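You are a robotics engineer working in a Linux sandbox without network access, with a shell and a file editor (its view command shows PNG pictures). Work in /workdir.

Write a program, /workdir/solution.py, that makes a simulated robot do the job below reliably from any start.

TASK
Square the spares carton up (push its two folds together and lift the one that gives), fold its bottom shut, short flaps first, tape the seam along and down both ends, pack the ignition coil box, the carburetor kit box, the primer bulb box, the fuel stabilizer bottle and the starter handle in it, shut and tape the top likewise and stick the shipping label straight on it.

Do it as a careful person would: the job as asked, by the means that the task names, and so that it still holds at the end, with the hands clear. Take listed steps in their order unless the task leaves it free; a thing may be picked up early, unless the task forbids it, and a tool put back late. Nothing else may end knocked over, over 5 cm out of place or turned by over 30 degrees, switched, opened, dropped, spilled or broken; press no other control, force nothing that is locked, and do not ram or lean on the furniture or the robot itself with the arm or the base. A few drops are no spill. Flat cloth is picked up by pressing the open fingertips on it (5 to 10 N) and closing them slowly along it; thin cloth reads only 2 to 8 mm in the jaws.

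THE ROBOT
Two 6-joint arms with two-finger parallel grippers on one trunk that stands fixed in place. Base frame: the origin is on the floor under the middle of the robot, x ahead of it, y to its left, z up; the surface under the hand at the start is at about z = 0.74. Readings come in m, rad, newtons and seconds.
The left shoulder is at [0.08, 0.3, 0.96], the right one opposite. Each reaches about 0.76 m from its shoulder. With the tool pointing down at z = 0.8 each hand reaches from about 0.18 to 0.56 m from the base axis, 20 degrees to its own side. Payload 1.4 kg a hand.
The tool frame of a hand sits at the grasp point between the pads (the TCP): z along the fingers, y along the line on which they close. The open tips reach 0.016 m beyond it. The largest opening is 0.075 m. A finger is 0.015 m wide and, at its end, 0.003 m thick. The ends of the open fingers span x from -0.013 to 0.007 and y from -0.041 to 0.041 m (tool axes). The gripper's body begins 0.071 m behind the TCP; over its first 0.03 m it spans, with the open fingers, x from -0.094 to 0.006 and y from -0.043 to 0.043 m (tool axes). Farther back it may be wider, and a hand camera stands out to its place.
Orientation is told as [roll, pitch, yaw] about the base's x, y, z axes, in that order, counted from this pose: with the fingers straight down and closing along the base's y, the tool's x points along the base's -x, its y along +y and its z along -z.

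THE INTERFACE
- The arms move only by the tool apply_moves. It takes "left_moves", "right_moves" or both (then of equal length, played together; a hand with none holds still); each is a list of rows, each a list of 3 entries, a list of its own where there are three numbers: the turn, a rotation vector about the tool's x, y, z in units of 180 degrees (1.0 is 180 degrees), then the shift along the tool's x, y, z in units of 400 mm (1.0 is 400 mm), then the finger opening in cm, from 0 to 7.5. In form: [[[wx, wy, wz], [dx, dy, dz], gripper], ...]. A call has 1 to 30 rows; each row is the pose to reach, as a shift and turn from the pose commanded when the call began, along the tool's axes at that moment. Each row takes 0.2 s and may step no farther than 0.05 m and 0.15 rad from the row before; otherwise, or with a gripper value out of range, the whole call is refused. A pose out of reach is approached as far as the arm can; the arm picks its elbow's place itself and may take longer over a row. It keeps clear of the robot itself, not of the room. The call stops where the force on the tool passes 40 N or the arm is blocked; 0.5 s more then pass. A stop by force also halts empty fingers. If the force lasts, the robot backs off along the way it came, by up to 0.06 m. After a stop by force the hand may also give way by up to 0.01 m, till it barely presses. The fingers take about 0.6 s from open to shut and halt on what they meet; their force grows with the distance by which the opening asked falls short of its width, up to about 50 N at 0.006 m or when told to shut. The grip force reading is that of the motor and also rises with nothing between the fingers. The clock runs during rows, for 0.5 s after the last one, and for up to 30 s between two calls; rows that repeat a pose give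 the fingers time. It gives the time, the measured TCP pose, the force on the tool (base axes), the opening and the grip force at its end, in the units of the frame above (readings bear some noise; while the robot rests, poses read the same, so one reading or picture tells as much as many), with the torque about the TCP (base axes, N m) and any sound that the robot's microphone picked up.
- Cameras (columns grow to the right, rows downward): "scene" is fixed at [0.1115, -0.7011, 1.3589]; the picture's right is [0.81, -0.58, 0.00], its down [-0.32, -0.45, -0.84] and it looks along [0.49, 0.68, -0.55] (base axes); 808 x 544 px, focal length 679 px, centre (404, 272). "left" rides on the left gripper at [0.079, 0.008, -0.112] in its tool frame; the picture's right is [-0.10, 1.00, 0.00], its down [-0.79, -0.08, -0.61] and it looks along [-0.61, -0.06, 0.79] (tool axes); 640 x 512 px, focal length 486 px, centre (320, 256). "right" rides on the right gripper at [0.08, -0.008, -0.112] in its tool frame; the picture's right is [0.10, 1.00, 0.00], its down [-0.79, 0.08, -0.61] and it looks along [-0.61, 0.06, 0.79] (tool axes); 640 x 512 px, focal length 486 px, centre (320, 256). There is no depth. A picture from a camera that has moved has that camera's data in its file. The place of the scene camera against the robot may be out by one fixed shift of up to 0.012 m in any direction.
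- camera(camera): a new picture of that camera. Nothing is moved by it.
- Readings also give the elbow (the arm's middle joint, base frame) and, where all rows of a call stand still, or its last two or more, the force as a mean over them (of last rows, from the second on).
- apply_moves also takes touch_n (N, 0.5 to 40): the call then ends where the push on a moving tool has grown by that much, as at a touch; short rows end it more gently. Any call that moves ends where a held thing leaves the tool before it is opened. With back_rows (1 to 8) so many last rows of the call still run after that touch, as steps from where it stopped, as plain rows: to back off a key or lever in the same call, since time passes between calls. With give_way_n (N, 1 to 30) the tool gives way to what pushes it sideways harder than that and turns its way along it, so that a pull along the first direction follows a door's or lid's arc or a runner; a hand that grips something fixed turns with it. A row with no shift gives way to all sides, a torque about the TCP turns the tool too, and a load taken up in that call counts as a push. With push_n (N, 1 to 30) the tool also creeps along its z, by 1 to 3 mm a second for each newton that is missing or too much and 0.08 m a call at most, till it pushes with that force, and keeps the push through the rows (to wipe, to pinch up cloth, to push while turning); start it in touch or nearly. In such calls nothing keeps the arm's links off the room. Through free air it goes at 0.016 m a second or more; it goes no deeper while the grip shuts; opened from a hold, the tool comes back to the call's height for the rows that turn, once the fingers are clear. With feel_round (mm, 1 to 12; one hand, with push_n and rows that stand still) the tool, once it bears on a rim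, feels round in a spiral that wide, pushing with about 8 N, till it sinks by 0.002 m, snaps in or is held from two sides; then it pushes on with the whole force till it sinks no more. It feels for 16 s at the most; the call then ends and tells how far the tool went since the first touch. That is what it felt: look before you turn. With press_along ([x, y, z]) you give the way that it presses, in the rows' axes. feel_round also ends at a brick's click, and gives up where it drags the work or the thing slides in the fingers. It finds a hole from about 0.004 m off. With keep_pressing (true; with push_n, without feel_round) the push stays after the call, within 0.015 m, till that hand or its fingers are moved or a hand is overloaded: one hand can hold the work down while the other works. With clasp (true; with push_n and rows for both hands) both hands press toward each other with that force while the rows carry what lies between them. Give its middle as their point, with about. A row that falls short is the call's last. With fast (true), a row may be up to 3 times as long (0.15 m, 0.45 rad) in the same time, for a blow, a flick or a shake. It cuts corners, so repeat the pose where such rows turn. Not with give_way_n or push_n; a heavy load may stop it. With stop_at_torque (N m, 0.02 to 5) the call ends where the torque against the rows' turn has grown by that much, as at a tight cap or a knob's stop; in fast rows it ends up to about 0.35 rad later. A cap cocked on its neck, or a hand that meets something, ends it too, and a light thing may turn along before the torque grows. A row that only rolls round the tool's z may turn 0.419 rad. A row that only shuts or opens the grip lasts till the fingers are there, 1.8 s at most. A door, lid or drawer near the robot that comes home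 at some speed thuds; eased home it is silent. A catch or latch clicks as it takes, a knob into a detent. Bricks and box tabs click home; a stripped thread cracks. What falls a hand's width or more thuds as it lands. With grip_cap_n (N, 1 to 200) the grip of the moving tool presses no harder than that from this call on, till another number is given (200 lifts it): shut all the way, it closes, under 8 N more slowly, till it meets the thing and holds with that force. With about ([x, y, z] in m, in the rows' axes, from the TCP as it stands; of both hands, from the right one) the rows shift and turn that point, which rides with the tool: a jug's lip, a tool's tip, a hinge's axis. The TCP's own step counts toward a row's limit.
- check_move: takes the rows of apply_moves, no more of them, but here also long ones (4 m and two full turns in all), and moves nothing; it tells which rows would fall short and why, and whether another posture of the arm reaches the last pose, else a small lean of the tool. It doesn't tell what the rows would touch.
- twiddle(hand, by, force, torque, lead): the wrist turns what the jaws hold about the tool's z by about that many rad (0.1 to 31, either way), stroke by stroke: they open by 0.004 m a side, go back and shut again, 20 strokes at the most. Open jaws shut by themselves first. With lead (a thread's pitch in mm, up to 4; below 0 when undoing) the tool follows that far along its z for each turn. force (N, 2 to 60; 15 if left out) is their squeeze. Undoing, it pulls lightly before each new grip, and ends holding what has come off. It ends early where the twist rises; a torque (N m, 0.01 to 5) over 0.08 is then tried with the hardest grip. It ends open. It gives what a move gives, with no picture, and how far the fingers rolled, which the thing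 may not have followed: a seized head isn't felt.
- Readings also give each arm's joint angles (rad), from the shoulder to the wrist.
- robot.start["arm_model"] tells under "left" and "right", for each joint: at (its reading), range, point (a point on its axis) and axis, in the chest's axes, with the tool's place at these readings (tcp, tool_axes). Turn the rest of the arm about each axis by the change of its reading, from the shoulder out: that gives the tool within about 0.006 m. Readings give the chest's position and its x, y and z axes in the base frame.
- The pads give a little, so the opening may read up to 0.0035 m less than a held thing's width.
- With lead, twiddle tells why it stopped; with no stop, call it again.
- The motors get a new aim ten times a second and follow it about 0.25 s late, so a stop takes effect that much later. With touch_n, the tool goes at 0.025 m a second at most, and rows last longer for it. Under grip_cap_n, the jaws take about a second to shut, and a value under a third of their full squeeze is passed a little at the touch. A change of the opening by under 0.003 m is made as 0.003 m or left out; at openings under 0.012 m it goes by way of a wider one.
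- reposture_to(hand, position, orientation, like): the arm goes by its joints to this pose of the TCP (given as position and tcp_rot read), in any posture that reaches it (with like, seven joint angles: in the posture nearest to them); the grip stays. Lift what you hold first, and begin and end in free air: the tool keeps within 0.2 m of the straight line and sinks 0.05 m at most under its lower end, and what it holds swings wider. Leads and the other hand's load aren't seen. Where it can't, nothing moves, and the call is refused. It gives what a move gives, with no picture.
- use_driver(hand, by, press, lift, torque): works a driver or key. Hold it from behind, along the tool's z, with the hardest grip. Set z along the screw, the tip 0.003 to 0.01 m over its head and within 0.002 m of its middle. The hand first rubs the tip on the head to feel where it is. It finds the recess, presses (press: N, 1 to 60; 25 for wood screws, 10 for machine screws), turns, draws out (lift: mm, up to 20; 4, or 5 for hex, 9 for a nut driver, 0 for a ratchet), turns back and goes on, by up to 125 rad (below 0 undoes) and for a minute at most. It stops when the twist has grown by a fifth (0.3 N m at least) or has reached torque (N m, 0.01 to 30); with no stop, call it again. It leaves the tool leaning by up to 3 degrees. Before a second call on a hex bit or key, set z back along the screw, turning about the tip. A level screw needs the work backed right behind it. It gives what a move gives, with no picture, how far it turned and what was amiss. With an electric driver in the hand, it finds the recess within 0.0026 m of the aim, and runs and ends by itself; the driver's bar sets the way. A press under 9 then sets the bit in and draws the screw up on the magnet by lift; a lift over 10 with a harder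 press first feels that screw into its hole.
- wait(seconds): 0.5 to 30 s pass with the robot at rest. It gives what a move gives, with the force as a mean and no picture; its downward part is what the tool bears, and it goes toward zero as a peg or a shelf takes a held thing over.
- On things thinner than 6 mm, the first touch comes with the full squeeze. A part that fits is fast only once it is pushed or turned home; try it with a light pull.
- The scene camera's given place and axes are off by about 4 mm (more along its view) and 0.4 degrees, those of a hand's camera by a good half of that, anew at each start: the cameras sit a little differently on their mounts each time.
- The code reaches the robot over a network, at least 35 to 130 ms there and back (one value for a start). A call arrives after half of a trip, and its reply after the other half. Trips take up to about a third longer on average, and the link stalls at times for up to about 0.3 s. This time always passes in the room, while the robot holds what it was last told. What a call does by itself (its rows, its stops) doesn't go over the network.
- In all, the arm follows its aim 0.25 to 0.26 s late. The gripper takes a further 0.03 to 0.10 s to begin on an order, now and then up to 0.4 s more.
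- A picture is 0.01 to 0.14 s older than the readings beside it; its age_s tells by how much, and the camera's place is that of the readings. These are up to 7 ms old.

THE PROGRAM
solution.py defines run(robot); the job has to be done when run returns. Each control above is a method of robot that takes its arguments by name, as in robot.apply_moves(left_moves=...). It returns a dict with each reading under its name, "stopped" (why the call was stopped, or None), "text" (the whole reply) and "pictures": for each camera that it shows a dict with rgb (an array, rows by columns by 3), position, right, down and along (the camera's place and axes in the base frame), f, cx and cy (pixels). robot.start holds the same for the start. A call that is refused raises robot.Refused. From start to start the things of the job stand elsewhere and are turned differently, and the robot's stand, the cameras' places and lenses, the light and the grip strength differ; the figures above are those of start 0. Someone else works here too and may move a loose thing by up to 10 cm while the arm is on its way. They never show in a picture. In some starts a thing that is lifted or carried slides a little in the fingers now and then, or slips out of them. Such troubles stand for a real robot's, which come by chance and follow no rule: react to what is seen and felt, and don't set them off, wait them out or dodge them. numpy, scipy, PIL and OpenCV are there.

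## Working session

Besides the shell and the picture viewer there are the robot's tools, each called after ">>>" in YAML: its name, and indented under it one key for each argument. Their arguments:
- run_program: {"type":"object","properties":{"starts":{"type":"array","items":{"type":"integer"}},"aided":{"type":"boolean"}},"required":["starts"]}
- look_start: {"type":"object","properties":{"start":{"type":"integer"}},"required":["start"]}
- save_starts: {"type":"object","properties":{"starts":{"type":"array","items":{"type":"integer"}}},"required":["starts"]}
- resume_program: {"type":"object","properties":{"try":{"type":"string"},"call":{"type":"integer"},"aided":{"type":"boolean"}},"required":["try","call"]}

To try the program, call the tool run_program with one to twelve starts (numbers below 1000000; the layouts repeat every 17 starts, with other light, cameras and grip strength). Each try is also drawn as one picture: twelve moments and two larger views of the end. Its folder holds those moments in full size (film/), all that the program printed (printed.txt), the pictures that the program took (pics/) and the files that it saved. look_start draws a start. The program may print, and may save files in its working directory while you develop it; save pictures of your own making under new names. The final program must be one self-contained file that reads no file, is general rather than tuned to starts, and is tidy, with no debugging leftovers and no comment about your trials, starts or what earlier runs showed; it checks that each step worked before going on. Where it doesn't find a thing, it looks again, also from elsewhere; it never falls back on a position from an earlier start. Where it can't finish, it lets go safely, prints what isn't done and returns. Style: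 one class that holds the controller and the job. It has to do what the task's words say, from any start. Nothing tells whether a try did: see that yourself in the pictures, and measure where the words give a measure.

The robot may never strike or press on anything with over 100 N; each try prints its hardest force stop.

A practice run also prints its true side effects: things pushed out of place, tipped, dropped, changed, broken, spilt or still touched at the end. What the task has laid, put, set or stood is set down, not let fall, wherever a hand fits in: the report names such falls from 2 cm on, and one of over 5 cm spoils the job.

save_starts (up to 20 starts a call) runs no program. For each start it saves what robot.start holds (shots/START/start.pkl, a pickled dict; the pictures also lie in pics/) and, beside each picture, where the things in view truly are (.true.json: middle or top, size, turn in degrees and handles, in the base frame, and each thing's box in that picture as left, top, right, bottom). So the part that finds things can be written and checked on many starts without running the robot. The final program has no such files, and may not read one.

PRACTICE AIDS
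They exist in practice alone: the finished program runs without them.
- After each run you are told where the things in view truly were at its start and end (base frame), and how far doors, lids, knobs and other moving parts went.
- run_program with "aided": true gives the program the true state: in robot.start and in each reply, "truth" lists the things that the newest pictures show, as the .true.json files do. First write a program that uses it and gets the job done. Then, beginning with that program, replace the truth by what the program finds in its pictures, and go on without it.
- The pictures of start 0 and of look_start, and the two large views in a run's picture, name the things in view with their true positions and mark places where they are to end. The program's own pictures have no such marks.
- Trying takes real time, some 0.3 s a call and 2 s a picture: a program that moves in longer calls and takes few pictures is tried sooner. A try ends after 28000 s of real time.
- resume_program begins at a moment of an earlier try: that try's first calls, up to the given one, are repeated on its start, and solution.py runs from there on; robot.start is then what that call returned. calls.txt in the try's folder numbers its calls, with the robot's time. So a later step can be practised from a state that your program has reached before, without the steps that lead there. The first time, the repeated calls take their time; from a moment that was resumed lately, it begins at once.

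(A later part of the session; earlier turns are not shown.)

```bash
cd /workdir; cat src/d_move.py
```

```text
class Packer:
    """The controller of both arms, and the job."""

    def __init__(self, robot):
        self.robot, self.reading = robot, robot.start
        chest, chest_axes = np.array(self.reading["chest position"]), np.array(self.reading["chest axes"])
        self.arm = {h: make_arm(self.reading["arm_model"][h], chest, chest_axes) for h in HANDS}
        self.hand = {h: SimpleNamespace(grip=7.5, home=None) for h in HANDS}
        self.turns, self.random, self.failures = tool_turns(), np.random.default_rng(0), 0
        self.things, self.carton, self.maybe, self.scene_error, self.tints = {}, None, [], np.zeros(6), {}
        self.table = self.across = self.slanted = None
        for h in HANDS:
            (p, R), (eye, axes) = self.read_pose(h), camera_pose(self.reading["pictures"][h])
            self.arm[h].mount = (eye - p) @ R, R.T @ axes
            self.hold(h)
            self.resync(h)

    # ------------------------------------------------------------ where the arms are

    def angles(self, h):
        return np.array(self.reading[h + "_joint angles"])[JOINTS]

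    def commanded(self, h):
        """The pose that the motors are aiming at, from the torques that they give."""
        arm, q = self.arm[h], self.angles(h)
        p, _, P, A = forward(arm, q)
        torques = joint_torques(P, A, p, self.reading[h + "_ft_force"]) + A @ self.reading[h + "_wrist_torque"]
        p, R, _, _ = forward(arm, q - torques / STIFFNESS)
        return p[0], R[0]

    def read_pose(self, h):
        turned = Rotation.from_euler("xyz", self.reading[h + "_tcp_rot"]).as_matrix()
        return np.array(self.reading[h + "_position"]), turned @ DOWN

    def load_torques(self, h, q, push):
        """The torques about the joints of what the hand carries and of the answer to its push."""
        hand = self.hand[h]
        p, R, P, A = forward(self.arm[h], q)
        return joint_torques(P, A, p + R @ hand.middle, -hand.weight * UP) - joint_torques(P, A, p + R @ hand.contact, push)

    def posture(self, h):
        """The joint angles as they truly are."""
        arm, q = self.arm[h], self.angles(h)
        return q + arm.error[:6] + FLEX * (own_weight(arm, q) + self.load_torques(h, q, self.hand[h].push))[0]

    def pose_at(self, h, q):
        p, R, _, _ = forward(self.arm[h], q)
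        return p[0] + self.arm[h].error[6:9], R[0]

    def pose(self, h):
        return self.pose_at(h, self.posture(h))

    def aim(self, h):
        return self.pose_at(h, self.hand[h].q)

    def point(self, h):
        """Where the point that the hand works with is."""
        p, R = self.pose(h)
        return p + R @ self.hand[h].contact

    def felt(self, h):
        """The force with which the hand pushes, from how far it has stayed behind its aim."""
        hand = self.hand[h]
        p, R, P, A = forward(self.arm[h], hand.q)
        levers = np.cross(A[0], p + R @ hand.contact - P[0]) / (STIFFNESS * FRICTION)[:, None]
        return hand.push + np.linalg.lstsq(levers, (hand.q - self.posture(h)) / FRICTION, rcond=None)[0]

    def solve(self, h, p, R):
        return inverse(self.arm[h], p - self.arm[h].error[6:9], R)

    def resync(self, h):
        hand = self.hand[h]
        hand.push, hand.lag, hand.trim = ZERO, np.zeros(6), np.zeros(6)
        hand.q, hand.command = self.posture(h), self.read_pose(h)

    def hold(self, h, name=None, grasp=None):
        """Notes what a hand holds, and how."""
        hand = self.hand[h]
        hand.load, hand.grasp, hand.weight, hand.middle, hand.contact, hand.held = name, grasp, 0.0, ZERO, TIP, np.zeros((0, 4))
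        if name in WARES:
            ware, (place, axes) = WARES[name], grasp
            hand.weight, hand.middle = ware.weight, (ware.middle - place) @ axes
            hand.contact = (ROLLER - place) @ axes if name == "tape gun" else TIP
            hand.held = np.c_[(ware.balls[:, :3] - place) @ axes, ware.balls[:, 3]]

    def held_thing(self, h, grasp=None):
        (p, R), (place, axes) = self.pose(h), grasp or self.hand[h].grasp
        return make_thing(p - R @ axes.T @ place, R @ axes.T)

    def check_holds(self):
        """Notes what has left a hand as lying on the table below it."""
        for h, hand in self.hand.items():
            if hand.load in WARES and self.reading[h + "_width"] < WARES[hand.load].width - 0.012:
                name, thing = hand.load, self.held_thing(h)
                self.things[name] = make_thing(vec(*thing.origin[:2], TABLE), about(UP, heading(thing.axes[:, 0])))
                self.hold(h)
                raise RuntimeError(f"the {name} has slipped out of the {h} hand")

    # ------------------------------------------------------------ moving

    def play(self, rows, **options):
        """Runs {hand: (postures, grips, pushes)}, with aims that make up for load, friction and the arms' errors."""
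        aims, lags = {}, {}
        for h, (q, grip, push) in rows.items():
            arm, hand = self.arm[h], self.hand[h]
            load, lags[h] = self.load_torques(h, q, push), [hand.lag]
            for step in np.diff(q, axis=0, prepend=[hand.q]):
                lags[h].append(np.clip(lags[h][-1] + step / 0.002, -1, 1))
            motors = (q - arm.error[:6] - FLEX * (own_weight(arm, q) + load) - load / STIFFNESS
                      + FRICTION * lags[h][1:] + hand.trim)
            p, R, _, _ = forward(arm, np.clip(motors, arm.range[:, 0] + 0.01, arm.range[:, 1] - 0.01))
            aims[h] = np.r_[[hand.command[0]], p], np.r_[[hand.command[1]], R]
        shifts = {h: np.diff(p, axis=0) for h, (p, _) in aims.items()}
        turns = {h: rotvec_of(R[:-1].transpose(0, 2, 1) @ R[1:]) for h, (_, R) in aims.items()}
        parts = np.max([np.maximum(norm(shifts[h]) / 0.048, norm(turns[h]) / 0.145) for h in rows], 0).astype(int) + 1
        index, share = np.repeat(np.arange(len(parts)), parts), np.concatenate([np.arange(1, n + 1) / n for n in parts])
        aims = {h: (p[index] + shifts[h][index] * share[:, None], R[index] @ turn(turns[h][index] * share[:, None]))
                for h, (p, R) in aims.items()}
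        first = 0
        while first < len(index):
            steps = {}
            for h, (p, R) in aims.items():
                p0, R0 = self.hand[h].command
                steps[h] = rotvec_of(R0.T @ R[first:first + 30]) / np.pi, (p[first:first + 30] - p0) @ R0 / 0.4
            wide = np.flatnonzero(np.max([norm(w) for w, _ in steps.values()], 0) > 0.9)
            count = wide[0] if len(wide) else min(30, len(index) - first)
            self.reading = self.robot.apply_moves(**options, **{
                h + "_moves": [[w[k].tolist(), d[k].tolist(), float(rows[h][1][index[first + k]])] for k in range(count)]
                for h, (w, d) in steps.items()})
            short = re.search(r"out of reach.*?row (\d+)", self.reading["text"])
            first += int(short[1]) if short else count
            for h, (q, grip, push) in rows.items():
                hand, k = self.hand[h], index[first - 1]
                hand.q, hand.grip, hand.push, hand.lag = q[k], grip[k], push[k], lags[h][k + 1]
                hand.command = aims[h][0][first - 1], aims[h][1][first - 1]
            reset = [h for h in HANDS if self.reading["stopped"] or f"{h} hand out of reach" in self.reading["text"]]
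            for h in reset:
                self.resync(h)
            self.check_holds()
            if reset:
                return False
        return True

    def move(self, ways, speed=0.12, hold=0, strict=True, **options):
        """Moves along straight lines through {hand: [(p, R, grip, push), ...]}; what is left out or None stays."""
        last = {h: (*self.aim(h), self.hand[h].grip, self.hand[h].push) for h in ways}
        rows = {h: [] for h in ways}
        for i in range(max(len(way) for way in ways.values())):
            ends = {}
            for h, way in ways.items():
                given = (*way[min(i, len(way) - 1)], None, None, None)
                ends[h] = [old if new is None else new for old, new in zip(last[h], given)]
            turns = {h: rotvec_of(last[h][1].T @ ends[h][1]) for h in ways}
            count = 1 + int(max(max(norm(ends[h][0] - last[h][0]) / (0.2 * speed), norm(turns[h]) / min(0.12, 2 * speed),
                                    norm(ends[h][3] - last[h][3]) / 2.5) for h in ways))
            for h, share in product(ways, np.arange(1, count + 1) / count):
                (p0, R0, _, f0), (p1, _, grip, f1) = last[h], ends[h]
                rows[h].append((p0 + (p1 - p0) * share, R0 @ turn(turns[h] * share), grip, f0 + (f1 - f0) * share))
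            last = ends
        for h in ways:
            p, R, grip, push = (np.array(part) for part in zip(*rows[h] + rows[h][-1:] * hold))
            q, margin = self.solve(h, p, R)
            if margin.min() < min(-0.04, margin[0] - 0.02):
                raise RuntimeError(f"the {h} hand can't reach where it has to go")
            rows[h] = q, grip, push
        if not self.play(rows, **options) and strict:
            raise RuntimeError(self.reading["stopped"] or "a hand fell short of its way")

    def settle(self, *hands, within=0.0012):
        """Trims the aims till the hands have come to rest where they should."""
        for _ in range(3):
            rows = {}
            for h in hands:
                hand, (p, R) = self.hand[h], self.aim(h)
                if norm(self.point(h) - p - R @ hand.contact) > within:
                    miss = hand.q - self.posture(h)
                    hand.trim = hand.trim + np.where(np.abs(miss) > 0.0015, miss, 0)
                    rows[h] = np.array([hand.q] * 2), [hand.grip] * 2, np.array([hand.push] * 2)
            if not rows or not self.play(rows):
                return

    def nudge(self, h, shift=ZERO, grip=None, push=None, **options):
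        self.move({h: [(self.aim(h)[0] + shift, None, grip, push)]}, **options)

    def wait(self, seconds):
        self.reading = self.robot.wait(seconds=seconds)

    # ------------------------------------------------------------ keeping clear

    def obstacles(self, *without):
        things = {name: moved(SHAPES[name], thing.origin, thing.axes) for name, thing in self.things.items()}
        things["carton"] = panels(self.carton) if self.carton else []
        return FURNITURE + [box for name, boxes in things.items() if name not in without for box in boxes]

    def balls(self, h, q=None, grip=None):
        hand = self.hand[h]
        carried = np.r_[hand_balls(SIDE[h], hand.grip if grip is None else grip), hand.held]
        return arm_balls(self.arm[h], hand.q if q is None else q, carried)

    @staticmethod
    def gaps(balls, boxes, other=None):
        """How far each ball (n, m) is from the boxes and from the other arm's balls."""
        centres, radii = balls
        low, high = centres.min((0, 1)) - 0.09, centres.max((0, 1)) + 0.09
        near = [b for b in boxes if (np.abs(b[0] - (low + high) / 2) < (high - low) / 2 + np.abs(b[1]) @ b[2]).all()]
        gap = box_distance(centres, near).min(-1) if near else np.full(centres.shape[:2], 0.1)
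        if other is not None:
            there, sizes = other[0][0], other[1]
            square = (centres ** 2).sum(-1)[..., None] - 2 * centres @ there.T + (there ** 2).sum(-1)
            gap = np.minimum(gap, (np.sqrt(np.maximum(square, 0)) - sizes).min(-1) - 0.008)
        hand = centres[:, :-ARM_BALLS]
        columns = np.hypot(hand[..., 0] - COLUMN[0], np.abs(hand[..., 1]) - COLUMN[1]) - 0.075
        gap[:, :-ARM_BALLS] = np.minimum(gap[:, :-ARM_BALLS], columns + np.maximum(hand[..., 2] - 1.05, 0))
        return gap - radii

    def ease(self, h, p, R, grip, boxes, touched=(), other=None):
        """Rates tool poses: 1 and more is at ease, under 0 is out of reach or in the way of something.

        The fingertips may touch the boxes named so, and the rest of the hand needs less room the nearer it is to them."""
        q, margin = self.solve(h, p, R)
        rating = (margin - 0.02) / 0.12
        for chunk in np.array_split(np.flatnonzero(rating > 0), 1 + (rating > 0).sum() // 200):
            if len(chunk):
                balls = self.balls(h, q[chunk], grip)
                away = norm(balls[0][0][:, None] - balls[0][0][:4]).min(1)
                need = np.minimum(0.002 + 0.2 * away, 0.015)
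                room = np.minimum(self.gaps(balls, boxes, other) / np.maximum(need, 0.006),
                                  np.where(away > 0, (self.gaps(balls, touched) + 0.001) / need, 9))
                rating[chunk] = np.minimum(rating[chunk], room.min(1))
        return rating

    def best(self, h, stages, costs, grip=0):
        """The best candidate and its worth. A stage: the candidates' poses, the boxes to avoid and to touch, other balls."""
        rating, costs = np.full(len(costs), 1.3), costs + 0.15 * min(self.failures, 4) * self.random.random(len(costs))
        for p, R, *_ in stages:
            rating = np.minimum(rating, (self.solve(h, p, R)[1] - 0.02) / 0.12)
        order = np.argsort(costs - rating)
        order = order[rating[order] > 0]
        found, worth = None, -np.inf
        for first in range(0, len(order), 150):
            keep = order[first:first + 150]
            for p, R, *around in stages:
                keep = keep[(rating[keep] > 0) & (rating[keep] - costs[keep] > worth)]
                if len(keep):
                    rating[keep] = np.minimum(rating[keep], self.ease(h, p[keep], R[keep], grip, *around))
            for k in keep[rating[keep] > 0]:
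                if rating[k] - costs[k] > worth:
                    found, worth = k, rating[k] - costs[k]
        return found, worth

    def route(self, h, goal, grip, without=()):
        """Postures that lead to the goal posture clear of everything, or None."""
        start, boxes, other = self.hand[h].q, self.obstacles(*without), self.balls(OTHER[h])
        grip, limits = max(grip, self.hand[h].grip), self.arm[h].range
        ends = self.balls(h, np.array([start, goal]), grip)
        end_gaps = self.gaps(ends, boxes, other)

        def line(a, b):
            return np.linspace(a, b, int(np.abs(b - a).max() / 0.04) + 2)[1:]

        def margins(q):
            return inverse(self.arm[h], *forward(self.arm[h], q)[:2])[1]

        def free(a, b):
            balls = self.balls(h, line(a, b), grip)
            need = np.min([gap - 0.002 + 0.15 * norm(balls[0] - at) for at, gap in zip(ends[0], end_gaps)], 0)
            clear = (self.gaps(balls, boxes, other) > np.minimum(need, 0.022)).all(1)
            return np.logical_and.accumulate(clear & (margins(line(a, b)) > min(0.08, least) - 0.01))

        def backed_off(q):
            p, R = self.pose_at(h, q)
            shifts = [d * way for d in (0.04, 0.08, 0.15) for way in (UP, -R[:, 2], unit(UP - R[:, 2]))]
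            near, margin = self.solve(h, p + np.array(shifts), np.array([R] * len(shifts)))
            return [[q]] + [[q, n] for n in near[margin > 0.02] if free(q, n)[-1]]

        def length(nodes):
            return np.abs(np.diff(nodes, axis=0) * vec(2, 2, 1.5, 1, 1, 0.8)).max(1).sum()

        def grow(tree, toward):
            branch = min(tree, key=lambda way: np.abs(way[-1] - toward).sum())
            steps = free(branch[-1], toward)
            if steps.any():
                tree.append(branch + [line(branch[-1], toward)[steps][-1]])
            return steps[-1]

        def search():
            trees = backed_off(start), backed_off(goal)
            for way in sorted((a + [b[-1]] + b[::-1] for a, b in product(*trees)), key=length):
                if all(free(a, b)[-1] for a, b in zip(way, way[1:])):
                    return way
            for i in range(400):
                a, b = trees[i % 2], trees[1 - i % 2]
                around = (a[-1][-1], (start + goal) / 2)[self.random.integers(2)] + vec(0, -0.15, -0.15, 0.15, 0, 0)
                grow(a, np.clip(self.random.normal(around, 0.45), limits[:, 0] + 0.05, limits[:, 1] - 0.05))
                if grow(b, a[-1][-1]):
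                    return trees[0][-1] + trees[1][-1][::-1]
            return None

        least = margins(np.array([start, goal])).min()
        if free(start, goal)[-1]:
            return line(start, goal)
        way, found = search(), []
        while way and len(way) > 1:
            skip = next((k for k in range(len(way) - 1, 1, -1) if free(way[0], way[k])[-1]), 1)
            found, way = found + list(line(way[0], way[skip])), way[skip:]
        return np.array(found) if found else None

    def travel(self, h, p, R, grip=None, without=()):
        """Takes a hand to a pose through free air."""
        hand = self.hand[h]
        grip = hand.grip if grip is None else grip
        goal, margin = self.solve(h, p, R)
        for _ in range(3):
            way = self.route(h, goal[0], grip, without) if margin[0] > -0.02 else None
            if way is None:
                break
            way = np.r_[[hand.q], way]
            places, axes, _, _ = forward(self.arm[h], way)
            steps = np.max([norm(np.diff(places, axis=0)) / 0.045, np.abs(np.diff(way, axis=0)).max(1) / 0.14,
                            norm(rotvec_of(axes[:-1].transpose(0, 2, 1) @ axes[1:])) / 0.135], 0)
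            run = np.r_[0, np.cumsum(steps + 1e-9)]
            at = np.r_[np.linspace(0, max(run[-1] - 0.4, 0), int(run[-1]) + 2)[1:], run[-1]]
            q = np.stack([np.interp(at, run, joint) for joint in way.T], 1)
            hand.trim = np.zeros(6)
            if self.play({h: (q, [grip] * len(q), np.zeros((len(q), 3)))}):
                return
        raise RuntimeError(f"the {h} hand found no free way")

    def reach(self, ways):
        """Takes both hands to the beginnings of their ways, in whichever order works."""
        for first in sorted(ways, key=lambda h: -norm(self.aim(h)[0] - ways[OTHER[h]][0][0]))[::-1]:
            if self.route(first, self.solve(first, *ways[first][0][:2])[0][0], ways[first][0][2]) is not None:
                break
        else:
            self.park(OTHER[first])
        for h in (first, OTHER[first]):
            self.travel(h, *ways[h][0][:3])
        self.check_carton()

    def back_off(self, h):
        """Takes a hand's push off, and the hand a little way back from what it touches."""
        (p, R), ways = self.pose(h), unit(np.delete(CUBE, 13, 0))
        worth = ways @ unit(UP - R[:, 2] - unit(self.hand[h].push))
        for distance in (0.01, 0.02, 0.04):
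            q, margin = self.solve(h, p + distance * ways, np.array([R] * len(ways)))
            gaps = self.gaps(self.balls(h, q), self.obstacles(), self.balls(OTHER[h])).min(1)
            worth = worth + 40 * np.minimum(gaps, 0.015) + 20 * np.minimum(margin, 0)
        self.move({h: [(p, R, None, ZERO), (p + 0.04 * ways[worth.argmax()],)]}, speed=0.05, strict=False)

    def park(self, h):
        out = 35 * SIDE[h]
        self.travel(h, COLUMN * vec(1, SIDE[h], 1) + 0.25 * level(out) + 1.05 * UP, about(UP, out) @ about(Y, -25) @ DOWN)
```

```bash
cd /workdir; cat src/e_look.py; cat src/c_see.py | head -240
```

```text
    # ------------------------------------------------------------ seeing

    def photo(self, source, held=True):
        """Takes a picture; the arms are left out of it, and so is what they hold unless held is False."""
        shot = self.robot.camera(camera=source)["pictures"][source]
        picture = SimpleNamespace(source=source, focal=shot["f"], centre=vec(shot["cx"], shot["cy"]), told=camera_pose(shot))
        if source in HANDS:
            arm, (eye, axes) = self.arm[source], picture.told
            R = axes @ arm.mount[1].T
            q = inverse(arm, eye - R @ arm.mount[0], R)[0]
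            picture.q = q[0] + FLEX * (own_weight(arm, q) + self.load_torques(source, q, self.hand[source].push))[0]
        self.place_cameras([picture])
        cover = []
        for h, hand in self.hand.items():
            carried = np.r_[hand_balls(SIDE[h], 100 * self.reading[h + "_width"]), hand.held[:None if held else 0]]
            centres, radii = arm_balls(self.arm[h], self.posture(h), carried)
            cover += list(centres[0][:, None] + (radii + (0.006 if h == source else 0.015))[:, None, None] * unit(CUBE))
        hidden = shadow(picture, cover)
        hidden[410:] |= source in HANDS
        picture.image = develop(shot["rgb"], hidden)
        if self.tints:
            balance(picture, self.tints[source])
        self.keep(picture, shot, cover)  #D
        return picture

    def photos(self, **options):
        return [self.photo(source, **options) for source in ("scene", *HANDS)]

    def place_cameras(self, pictures):
        """Gives pictures the places from which they were truly taken."""
        for picture in pictures:
            if picture.source == "scene":
                picture.eye, picture.axes = picture.told[0] + self.scene_error[:3], picture.told[1] @ turn(self.scene_error[3:])
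        for h, arm in self.arm.items():
            own = [picture for picture in pictures if picture.source == h]
            if own:
                p, R, _, _ = forward(arm, np.array([picture.q for picture in own]) + arm.error[:6])
                eyes = p + arm.error[6:9] + R @ (arm.mount[0] + arm.error[9:12])
                for picture, eye, axes in zip(own, eyes, R @ arm.mount[1] @ turn(arm.error[12:])):
                    picture.eye, picture.axes = eye, axes

    def view(self, h, target, distance, unlike=(), steep=(30, 42, 54, 66, 78)):
        """Takes a hand, with its fingers shut, to look at a spot, and gives its picture in a list (empty if it can't).

        The arm's posture is as little like those of the pictures given as can be, or else near the present one."""
        arm, hand, boxes = self.arm[h], self.hand[h], self.obstacles()
        backs = np.array([level(bearing) * cos(angle) + UP * sin(angle) for bearing in range(0, 360, 15) for angle in steep])
        R = np.array([frame(-back, np.cross(back, UP)) for back in backs])[:, None] @ about(UP, np.arange(0, 360, 20))
        R = R.reshape(-1, 3, 3) @ (arm.mount[1] @ about(X, 11)).T
        eyes = np.repeat(target + distance * backs, 18, 0)
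        p = eyes - R @ arm.mount[0]
        q, others = self.solve(h, p, R)[0], [picture.q for picture in unlike if picture.source == h]
        costs = -0.5 * np.min([norm((q - other) * vec(1.5, 1, 1, 1, 1, 0.6)) for other in others], 0) if others else 0
        costs = costs + 0.08 * np.abs(q - hand.q).sum(1) + 2 * np.maximum(0.1 - SIDE[h] * (p - target)[:, 1], 0)
        costs = costs + 2 * blocked(eyes, eyes + 0.6 * (target - eyes), self.obstacles("unknown"), 1)
        for _ in range(3):
            k, worth = self.best(h, [(p, R, boxes, (), self.balls(OTHER[h]))], costs, 0)
            if k is None:
                break
            if self.route(h, q[k], 0) is not None:
                self.travel(h, p[k], R[k], 0)
                return [self.photo(h)]
            costs = costs + 9 * (norm(q - q[k]) < 0.6)
        print("   no view", h, target)  #D
        return []

    def match(self, name, thing, pictures, reaches=FAR):
        """The thing as it best fits the pictures near where it is thought to be, and how well it fits, from 0 to 1."""
        def changed(values):
            new = shifted(thing, values)
            if name != "carton":
                return new
            return altered(standing(new, skew=new.skew + values[3]), flaps=new.flaps + values[4:].reshape(2, 4))

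        spread = POSE_SPREAD
        if name == "carton":
            spread = np.r_[spread, 8, np.repeat(np.where(vec(-1, 1) * thing.axes[2, 2] > 0.5, 12, 1), 4)]
        values, share, seen = fit(lambda trial: parts_of(name, changed(trial)), 0 * spread, spread, pictures, reaches,
                                  self.obstacles(name, "unknown"))
        return altered(changed(values), seen=seen), share * min(1, seen / 30)

    def seek(self, name, thing, pictures, reach):
        """The likeliest poses of a thing within reach of where it was."""
        face = thing.axes @ SHAPES[name][0][1] if name == "leaflet" else np.eye(3)
        bearings = np.arange(-60, 61, 10) if name == "carton" and reach < 0.5 else np.arange(0, 360, 10)
        changes = search(parts_of(name, thing), thing.origin, face, pictures, self.obstacles(name, "unknown")[1:], reach, bearings, self.random)
        return [shifted(thing, change) for change in changes]

    def find(self, name, guesses, pictures, reach=0.2):
        """The best match to one of the guesses, or, where none is good, to what lies within reach of them."""
        found = [self.match(name, guess, pictures) for guess in guesses if reach < 0.5]
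        for guess in guesses:
            if not any(share > 0.6 for _, share in found):
                found += [self.match(name, pose, pictures, (0.08, 0.05) * (name == "leaflet") + FAR)
                          for pose in self.seek(name, guess, pictures, reach)]
        self.judge(name, found)  #D
        return max(found, key=lambda pair: pair[1])

    def calibrate(self, pictures, reaches):
        """Fits the errors of the arms and cameras to the pictures of the things that are known; tells how well they fit."""
        things = {name: thing for name, thing in self.things.items() if name in LOOKS} | {"carton": self.carton}

        def build(values):
            self.arm["left"].error, self.arm["right"].error, self.scene_error = np.split(values[:36], [15, 30])
            self.place_cameras(pictures)
            return [part for (name, thing), change in zip(things.items(), values[36:].reshape(-1, 3))
                    for part in parts_of(name, shifted(thing, change))]

        now = np.r_[self.arm["left"].error, self.arm["right"].error, self.scene_error, np.zeros(3 * len(things))]
        spread = np.r_[ARM_SPREAD, ARM_SPREAD, SCENE_SPREAD, np.tile(POSE_SPREAD, len(things))]
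        values, share, _ = fit(build, now, spread, pictures, reaches, FURNITURE)
        self.things.update({name: shifted(thing, change) for (name, thing), change in zip(things.items(), values[36:].reshape(-1, 3))})
        self.carton = self.things.pop("carton")
        for h in HANDS:
            self.hand[h].q = self.posture(h)
        print("   calibrated", len(pictures), round(share, 2))  #D
        return share

    def slot_depth(self, carton, pictures):
        """How much darker the flat carton is where the slots between the flaps of its upper layer should be."""
        middle, along, _, half = walls(carton)
        spots = middle[3] - along[3] * half[3] + np.outer(np.r_[0.056:0.115:0.006, -0.056:-0.115:-0.006], carton.axes[:, 2])
        spots = spots[:, None] + np.outer(np.linspace(-0.012, 0.012, 17), along[0])
        values = np.concatenate([sample(picture.image, project(picture, spots)[0]) for picture in pictures])
        light = values[values[..., 3].min(1) == 255, :, 2]
        return np.sum(np.median(light, 1) - light.min(1))

    def learn_tints(self, pictures):
        """Takes each camera's tint from the table round the flat carton."""
        spots = (self.carton.origin + self.random.uniform(-0.27, 0.27, (3000, 3))) * vec(1, 1, 0) + TABLE * UP
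        spots = spots[np.abs(box_distance(spots, panels(self.carton)).min(1) - 0.04) < 0.025]
        self.tints = {source: table_tint([picture for picture in pictures if picture.source == source], spots)
                      for source in ("scene", *HANDS)}
        for picture in pictures:
            balance(picture, self.tints[picture.source])

    def find_flat_carton(self, pictures):
        """Finds the flat carton and, from it, roughly the errors of the arms and cameras; adds to the pictures."""
        self.carton = self.seek("carton", flat_carton(0.3, 0, 0), pictures, 0.7)[0]
        for h in HANDS:
            for _ in range(3):
                pictures += self.view(h, self.carton.origin, 0.48, pictures)
            self.park(h)
        self.calibrate(pictures, (0.05, 0.04) + FAR)
        self.carton = max((shifted(self.carton, (0, 0, a)) for a in (0, 180)), key=lambda c: self.slot_depth(c, pictures))
        if self.calibrate(pictures, FAR) < 0.65:
            raise RuntimeError("the flat carton wasn't seen well")
        self.learn_tints(pictures)

    def find_table(self, pictures):
        """Fits the table's top, from the leaflet that stands near its back edge."""
        leaflet = self.things["leaflet"]
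        guess = altered(leaflet, origin=leaflet.origin - 0.195 * leaflet.axes[:, 1])

        def top(change):
            return [(shifted(guess, change).origin, shifted(guess, change).axes, vec(0.6, 0.345, 0.0005))]

        change, share, seen = fit(lambda trial: [(top(trial), "bare")], ZERO, vec(0.04, 0.04, 8), pictures,
                           (0.12, 0.08, 0.05, 0.03, 0.02), self.obstacles()[1:])
        print("   table", change, round(share, 2), seen)  #D
        self.table = top(change)[0]

    def survey(self):
        """Finds all things, and from them the errors of the arms and cameras. The hands stay high till all is known."""
        self.things, self.carton, self.tints = {"unknown": make_thing(ZERO, np.eye(3))}, None, {}
        for h in HANDS:
            self.park(h)
        pictures = [self.photo("scene")]
        for bearings, reaches in (((25, -10, -45), (0.3, 0.55)), ((60, 100, 135), (0.3, 0.5)), ((80, 45, 5, -30), (0.42, 0.65))):
            for h in HANDS:
                for bearing, reach in product(bearings, reaches):
                    pictures += self.view(h, COLUMN * vec(1, SIDE[h], 1) + reach * level(SIDE[h] * bearing) + TABLE * UP, 0.52)
                self.park(h)
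            if self.carton is None:
                self.find_flat_carton(pictures)
            for least in (0.5, 0.38):
                for name in [name for name in LOOKS if name not in self.things][::-1]:
                    thing, share = self.find(name, [make_thing(vec(0.3, 0, TABLE), np.eye(3))], pictures, 0.7)
                    if share > least:
                        self.things[name] = thing
                self.calibrate(pictures, FAR)
            missing = [name for name in LOOKS if name not in self.things]
            if not missing:
                break
        else:
            raise RuntimeError("not found: " + ", ".join(missing))
        del self.things["unknown"]
        self.find_table(pictures)
        for h, names in (("left", list(SPARES)[:3]), ("right", ("tape gun", "label feeder"))):
            for distance in (0.26, 0.33, 0.26, 0.33):
                pictures += self.view(h, self.carton.origin, distance, pictures)
            for name in names:
                pictures += self.view(h, self.things[name].origin, 0.26, pictures)
            self.park(h)
        self.calibrate(pictures, NEAR)
        if self.match("carton", self.carton, pictures, ())[1] < 0.7:
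            raise RuntimeError("the carton has moved while it was being looked at")

    def see_carton(self):
        """Looks where the carton is and in which of the states that it may be in, and at what lies round it."""
        pictures = []
        for _ in range(3):
            for h in HANDS:
                if not self.hand[h].load:
                    pictures += self.view(h, self.carton.origin, 0.44, pictures)
            pictures.append(self.photo("scene"))
            carton, share = self.find("carton", [self.carton, *self.maybe], pictures)
            if share > 0.55:
                self.carton, self.maybe = carton, []
                break
        else:
            raise RuntimeError("the carton isn't seen as it should be")
        for name, thing in self.things.items():
            there, share = self.match(name, thing, pictures, ())
            if there.seen > 25 and share < 0.25 and thing.origin[2] < TABLE + 0.001:
                there, share = self.find(name, [thing], pictures)
                self.things[name] = there if share > 0.5 else thing

    def check_carton(self):
        """Makes sure, just before it is touched, that the carton is still where it was."""
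        pictures = self.photos()
        if self.match("carton", self.carton, pictures, NEAR)[1] < 0.4:
            carton, share = self.find("carton", [self.carton], pictures)
            if share > 0.5 and np.ptp([walls(carton)[0], walls(self.carton)[0]], axis=0).max() > 0.012:
                self.carton = carton
                raise RuntimeError("the carton has been moved")

    def see(self, name, h, reach=0.2):
        """Looks where a thing is, from as many sides as it takes."""
        pictures = []
        for distance in (0.3, 0.42, 0.5):
            pictures += self.view(h, self.things[name].origin, distance, pictures) + [self.photo("scene")]
            thing, share = self.find(name, [self.things[name]], pictures, reach if distance < 0.5 else 0.7)
            if share > 0.45:
                self.things[name] = thing
                return thing
        raise RuntimeError(f"the {name} isn't to be seen")

    def approach(self, h, name, grasp, grip):
        """Takes a hand to a pose that is given in a thing's axes, and makes sure from there where the thing lies."""
        old = self.things[name]
        self.travel(h, *gripping(old, grasp), grip)
        thing, share = self.match(name, old, [self.photo(h)])
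        print("   approach", name[:7], self.off(name, old), "->", self.off(name, thing), round(share, 2), thing.seen)  #D
        if share > 0.45 and apart(thing, old) < 0.015:
            self.things[name] = thing
        elif apart(self.see(name, h), old) < 0.015:
            self.travel(h, *gripping(self.things[name], grasp), grip)
        else:
            raise RuntimeError(f"the {name} wasn't where it had been")

    def see_held(self, h):
        """Looks how what a hand holds has slid or turned between the fingers."""
        name, (place, axes) = self.hand[h].load, self.hand[h].grasp

        def grasp(change):
            return place + axes @ vec(change[0], 0, change[1]), axes @ about(Y, change[2])

        change, share, seen = fit(lambda trial: parts_of(name, self.held_thing(h, grasp(trial))), ZERO, vec(0.008, 0.005, 6),
                                  [self.photo(h, held=False)], NEAR, FURNITURE)
        print("   held", name[:7], f"#{self.n}", change, round(share, 2), seen)  #D


# ---------------------------------------------------------------- pictures

# A tint is log(red / green) + i log(blue / green). Colours: the hue, seen from the table's tint, and the
# strengths between which a pixel comes to count.
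TABLE_TINT, GREY_TINT = -0.05 - 0.08j, 0.08 + 0.09j
COLOURS = {"blue": (130, 0.1, 0.4), "green": (-150, 0.12, 0.4), "red": (0, 0.25, 0.6), "orange": (-47, 0.5, 0.75),
           "card": (-41, 0.03, 0.36)}
EDGE = np.r_[np.linspace(0.04, 0.16, 10), 0, -np.linspace(0.16, 0.04, 10)]

# How far off the arms, the scene camera and a thing's pose may be, and how far from a model edges are sought.
ARM_SPREAD, SCENE_SPREAD = np.repeat([0.02, 0.02, 0.01, 0.002, 0.004], 3), np.repeat([0.007, 0.006], 3)
POSE_SPREAD = vec(0.03, 0.03, 15)
NEAR = (0.012, 0.007, 0.004, 0.004)
FAR = (0.03, 0.02) + NEAR


def ramp(value, low, high):
    return np.clip((value - low) / (high - low), 0, 1)


def camera_pose(shot):
    axes = np.array([shot["right"], shot["down"], shot["along"]]).T
    return np.array(shot["position"]), Rotation.from_matrix(axes).as_matrix()


def project(picture, points):
    """The pixels (..., 2) of points (..., 3), and their depths."""
    local = (points - picture.eye) @ picture.axes
    return picture.centre + picture.focal * local[..., :2] / np.maximum(local[..., 2:], 0.01), local[..., 2]


def blocked(eye, points, boxes, reach=np.inf):
    """Whether the rays from the eye through the points meet a box within reach (1 is as far as the point)."""
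    centre, axes, half = (np.array(part) for part in zip(*boxes))
    start = np.einsum("...bi,bij->...bj", eye[..., None, :] - centre, axes)
    rays = np.einsum("ni,bij->nbj", points - eye, axes) + 1e-12
    a, b = (-half - start) / rays, (half - start) / rays
    near, far = np.minimum(a, b).max(2), np.maximum(a, b).min(2)
    return ((near < far) & (far > 0) & (near < reach)).any(1)


def shadow(picture, hulls):
    """The pixels that convex bodies cover, each given by its corners."""
    cover = np.zeros((2 * picture.centre[::-1]).astype(int), np.uint8)
    for corners in hulls:
        pixels, depth = project(picture, corners)
        if depth.min() > 0.01:
            cv2.fillConvexPoly(cover, cv2.convexHull(np.clip(pixels, -9000, 9000).astype(np.int32)), 1)
    return cover


def develop(rgb, cover):
    """A picture's four layers: two of tint as against a usual table's, light, and whether it is uncovered."""
    logs = np.log(cv2.GaussianBlur(rgb.astype(np.float32), (0, 0), 0.9) + 8)
    red, blue = logs[..., 0] - logs[..., 1], logs[..., 2] - logs[..., 1]
    red = np.where(logs[..., 0] > np.log(255), np.maximum(red, -0.7 * blue), red)
    layers = [red - TABLE_TINT.real, blue - TABLE_TINT.imag, logs.mean(2) - 4.4, 2 - 4 * cover.astype(np.float32)]
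    return np.clip(128.5 + 80 * np.dstack(layers), 0, 255).astype(np.uint8)


def balance(picture, table):
    """Makes a developed picture's tint and light count from those of the table."""
    red, blue, light, free = (picture.image.transpose(2, 0, 1) - np.float32(128)) / 80
    unclipped = ramp(light, 1.135, 1.1)
    red, blue = (red - table.real) * unclipped, (blue - table.imag) * unclipped
    bare = (np.exp(-(red ** 2 + blue ** 2) / 0.002) * unclipped * (free > 0) * (light > -0.2))[::8, ::8] + 1e-6
    lit = bare * light[::8, ::8]
    local = (cv2.GaussianBlur(lit, (0, 0), 3) + 0.01 * lit.sum() / bare.sum()) / (cv2.GaussianBlur(bare, (0, 0), 3) + 0.01)
    picture.image[..., :3] = np.clip(128.5 + 80 * np.dstack([red, blue, light - cv2.resize(local, light.shape[::-1])]), 0, 255)


def table_tint(pictures, spots):
    """The most common tint near the usual that developed pictures show at these spots of the table."""
    shown = [tones(picture, project(picture, spots[None, ~blocked(picture.eye, spots, FURNITURE[1:], 1)])[0])
             for picture in pictures]
    tints = np.concatenate([[0]] + [tint[(np.abs(tint) < 0.2) & (light < 1.08)] for _, tint, light in shown])
    table = np.median(tints.real) + 1j * np.median(tints.imag)
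    for _ in range(6):
        table = np.average(tints, weights=np.exp(-np.abs(tints - table) ** 2 / 0.002))
    return complex(table)


def sample(image, pixels):
    """An image's values at pixels (n, m, 2); 0 outside it."""
    return cv2.remap(image, np.clip(pixels, -9, 9999).astype(np.float32) - 0.5, None, cv2.INTER_LINEAR)


def tones(picture, pixels):
    """Which of the pixels (n, m, 2) can be seen, and the tint and light of those."""
    values = sample(picture.image, pixels)
    seen = values[..., 3] == 255
    red, blue, light, _ = (values[seen].T - np.float32(128)) / 80
    return seen, red + 1j * blue, light


def likeness(picture, pixels, colours):
    """How much the pixels (n, m, 2) look like one of these colours, from 0 to 1; nan where they can't be seen."""
    (seen, tint, light), values, maps = tones(picture, pixels), np.full(pixels.shape[:2], np.nan, np.float32), []
    pale = ramp(np.abs(tint - 0.8 * GREY_TINT), 0.28, 0.18)
    grey = ramp((tint * np.conj(GREY_TINT)).real / abs(GREY_TINT) ** 2, 0.2, 0.8)
    for colour in colours.split():
        if colour in COLOURS:
            hue, low, high = COLOURS[colour]
            maps.append(ramp(np.abs(tint), low, high) * ramp(np.abs(wrap(np.angle(tint, deg=True) - hue)), 36, 20))
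        elif colour == "table":
            maps.append(ramp(np.abs(tint), 0.11, 0.06) * ramp(light, -0.9, -0.5))
        elif colour == "bare":
            maps.append(ramp(np.abs(tint), 0.065, 0.03) * ramp(light, -0.9, -0.5))
        else:
            maps.append(pale * {"grey": grey, "white": ramp(light, 0.06, 0.26), "dark": grey * ramp(light, -0.2, -0.55)}[colour])
    values[seen] = np.max(maps, 0)
    return values


def box_points(boxes, which, places):
    centre, axes, half = (np.array(part)[which] for part in zip(*boxes))
    return centre + np.einsum("nij,nj->ni", axes, places * half)


def outline(picture, boxes, others):
    """Points on the outline of boxes that the others don't hide.

    For each: the box, the place in it (-1 to 1 each way), the pixel and the outward normal."""
    which, places, ways = [], [], []
    for i, (centre, axes, half) in enumerate(boxes):
        eye, step = (picture.eye - centre) @ axes, 9 * max(norm(picture.eye - centre), 0.2) / picture.focal
        for a, b, c in product(range(3), (-1, 1), (-1, 1)):
            count = int(2 * half[a] / step + 0.5)
            if count and (b * eye[a - 1] > half[a - 1]) != (c * eye[a - 2] > half[a - 2]):
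                edge = np.zeros((count, 3))
                edge[:, a], edge[:, a - 1], edge[:, a - 2] = (2 * np.arange(count) + 1) / count - 1, b, c
                which, places, ways = which + [i] * count, places + list(edge), ways + [axes[:, a]] * count
    which, places, ways = np.array(which, int), np.reshape(places, (-1, 3)), np.reshape(ways, (-1, 3))
    points = box_points(boxes, which, places)
    pixels, depth = project(picture, points)
    out = unit(np.cross(ways, points - picture.eye))
    out *= (np.sign((out * (points - box_points(boxes, which, 0))).sum(1)) * depth / picture.focal)[:, None]
    keep = (depth > 0.04) & (np.abs(pixels - picture.centre) < picture.centre - 4).all(1)
    for beyond, among, reach in ((0.3, boxes, np.inf), (5, boxes, np.inf), (0, others, 0.98)):
        keep[keep] = ~blocked(picture.eye, (points + beyond * out)[keep], among, reach)
    return which[keep], places[keep], pixels[keep], unit(out[keep] @ picture.axes[:, :2])


def find_edges(picture, colours, pixels, normals, reach):
    """How far along the normals the colours end (nan where they don't), and which points can be seen at all."""
    steps = np.arange(-reach - 5, reach + 5.1, 0.5)
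    profiles = likeness(picture, pixels[:, None] + normals[:, None] * steps[:, None], colours)
    drop = np.lib.stride_tricks.sliding_window_view(profiles, len(EDGE), 1) @ EDGE
    best = np.nan_to_num(drop - 0.25 * np.abs(steps[10:-10]) / reach, nan=-1).argmax(1)
    return np.where(drop[np.arange(len(best)), best] > 0.35, steps[10:-10][best], np.nan), ~np.isnan(drop[:, 2 * reach])


def fit(build, guess, spread, pictures, reaches, others, expected=0):
    """Fits a model to the edges in pictures. build(values) gives its parts and may move the cameras.

    Gives the values, the share of the outline in sight that lies on an edge, and that outline's length in points."""
    values = np.array(guess, float)
    for reach in (*reaches, None):
        matches, good, seen = [], 0, 0
        for (k, (boxes, colours)), picture in product(enumerate(build(values)), pictures):
            which, places, pixels, normals = outline(picture, boxes, others)
            if len(which):
                scale = picture.focal / max(norm(boxes[0][0] - picture.eye), 0.15)
                far = max(3, round((reach or 0.006) * scale))
                offsets, visible = find_edges(picture, colours, pixels, normals, far)
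                ok = ~np.isnan(offsets)
                good, seen = good + (visible & (np.abs(offsets) < max(2, 0.003 * scale))).sum(), seen + visible.sum()
                targets = (pixels * normals).sum(1) + offsets
                matches.append((k, picture, which[ok], places[ok], normals[ok], targets[ok], np.full(ok.sum(), far / 4)))
        if reach is None or not matches:
            return values, good / max(seen, 1), seen

        def misses(trial):
            parts = build(trial)
            return np.concatenate([(project(picture, box_points(parts[k][0], which, places))[0] * normals).sum(1) - targets
                                   for k, picture, which, places, normals, targets, _ in matches])

        miss, scales = misses(values), np.concatenate([match[-1] for match in matches])
        slopes = np.stack([misses(values + 1e-3 * step) - miss for step in np.diag(spread)], 1) * 1e3
        change = np.zeros(len(values))
        for _ in range(8):
            weighted = slopes.T / (1 + ((miss + slopes @ change) / scales) ** 2) / np.maximum(2 * scales, 3) ** 2
            change = -np.linalg.solve(weighted @ slopes + np.eye(len(values)), weighted @ miss + (values - expected) / spread)
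        values = values + change * spread


def search(parts, middle, face, pictures, others, reach, bearings, random):
    """The likeliest changes (x, y, turn about the middle) that bring parts to where the pictures show them.

    face: axes whose third is the way in which the thing chiefly shows. What the other boxes cover doesn't count."""
    marks, free = [], [1 - shadow(picture, [c + (CUBE * (half + 0.004)) @ R.T for c, R, half in others]) for picture in pictures]
    for boxes, colours in parts[::-1]:
        boxes = moved(boxes, -vec(*middle[:2], TABLE), np.eye(3))
        inside = box_points(boxes, np.arange(100) % len(boxes), random.uniform(-0.9, 0.9, (100, 3)))
        local = inside @ face
        width = 0.012 + 0.04 * np.ptp(local, axis=0).max()
        ring = random.uniform(local.min(0) - 2 * width * (1 - UP), local.max(0) + 2 * width * (1 - UP), (1500, 3)) @ face.T
        ring = ring[np.abs(box_distance(ring, boxes).min(1) - width) < width / 2][:50]
        marks += [(inside, colours, 1), (ring, colours, -0.5)]
    marks += [(inside, colours.split()[0], 1), (ring, "table", face[2, 2] ** 2)]
    cell = 0.55 * width
    count, rim = int(reach / cell), int(max(norm(points[:, :2]).max() for points, _, _ in marks) / cell) + 1
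    grid = cell * np.moveaxis(np.mgrid[-count - rim:count + rim + 1, -count - rim:count + rim + 1], 0, -1)

    @cache
    def evidence(colours, height):
        """The sums over the pictures of likeness and of sight, each to be multiplied by the normal of the face seen."""
        world, total = np.dstack([middle[:2] + grid, np.full(grid.shape[:2], TABLE + 1.5 * cell * height)]), 0
        for picture, mask in zip(pictures, free):
            view, pixels = (picture.eye - world) / (picture.eye[2] - TABLE), project(picture, world)[0]
            like = likeness(picture, pixels, colours) - 0.3
            sight = ~np.isnan(like) * sample(mask, pixels) / np.maximum(norm(view), 0.5) ** 3
            total = total + np.float32(view) * np.float32([np.nan_to_num(like) * sight, sight])[..., None]
        return total

    size, found = 2 * count + 1, []
    scores = np.zeros((len(bearings), size, size), np.float32)
    for score, axes in zip(scores, about(UP, bearings)):
        for points, colours, weight in marks:
            cells = np.round(points @ axes.T / vec(cell, cell, 1.5 * cell)).astype(int) + [rim, rim, 0]
            layers = {k: evidence(colours, k) @ np.float32(axes @ face[:, 2]) for k in set(cells[:, 2])}
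            layers = {k: like / (np.abs(sight) + 0.5) for k, (like, sight) in layers.items()}
            score += weight / len(points) * sum(layers[k][i:i + size, j:j + size] for i, j, k in cells)
        score[(middle[:2] + grid[rim:-rim, rim:-rim]) @ (axes @ face)[:2, 2] > 0.01] = -9
    for _ in range(6):
        k, i, j = np.unravel_index(scores.argmax(), scores.shape)
        found.append(np.r_[grid[i + rim, j + rim], bearings[k]])
        scores[np.abs(wrap(bearings - bearings[k])) < 45, max(i - 5, 0):i + 6, max(j - 5, 0):j + 6] = -9
    return found
```

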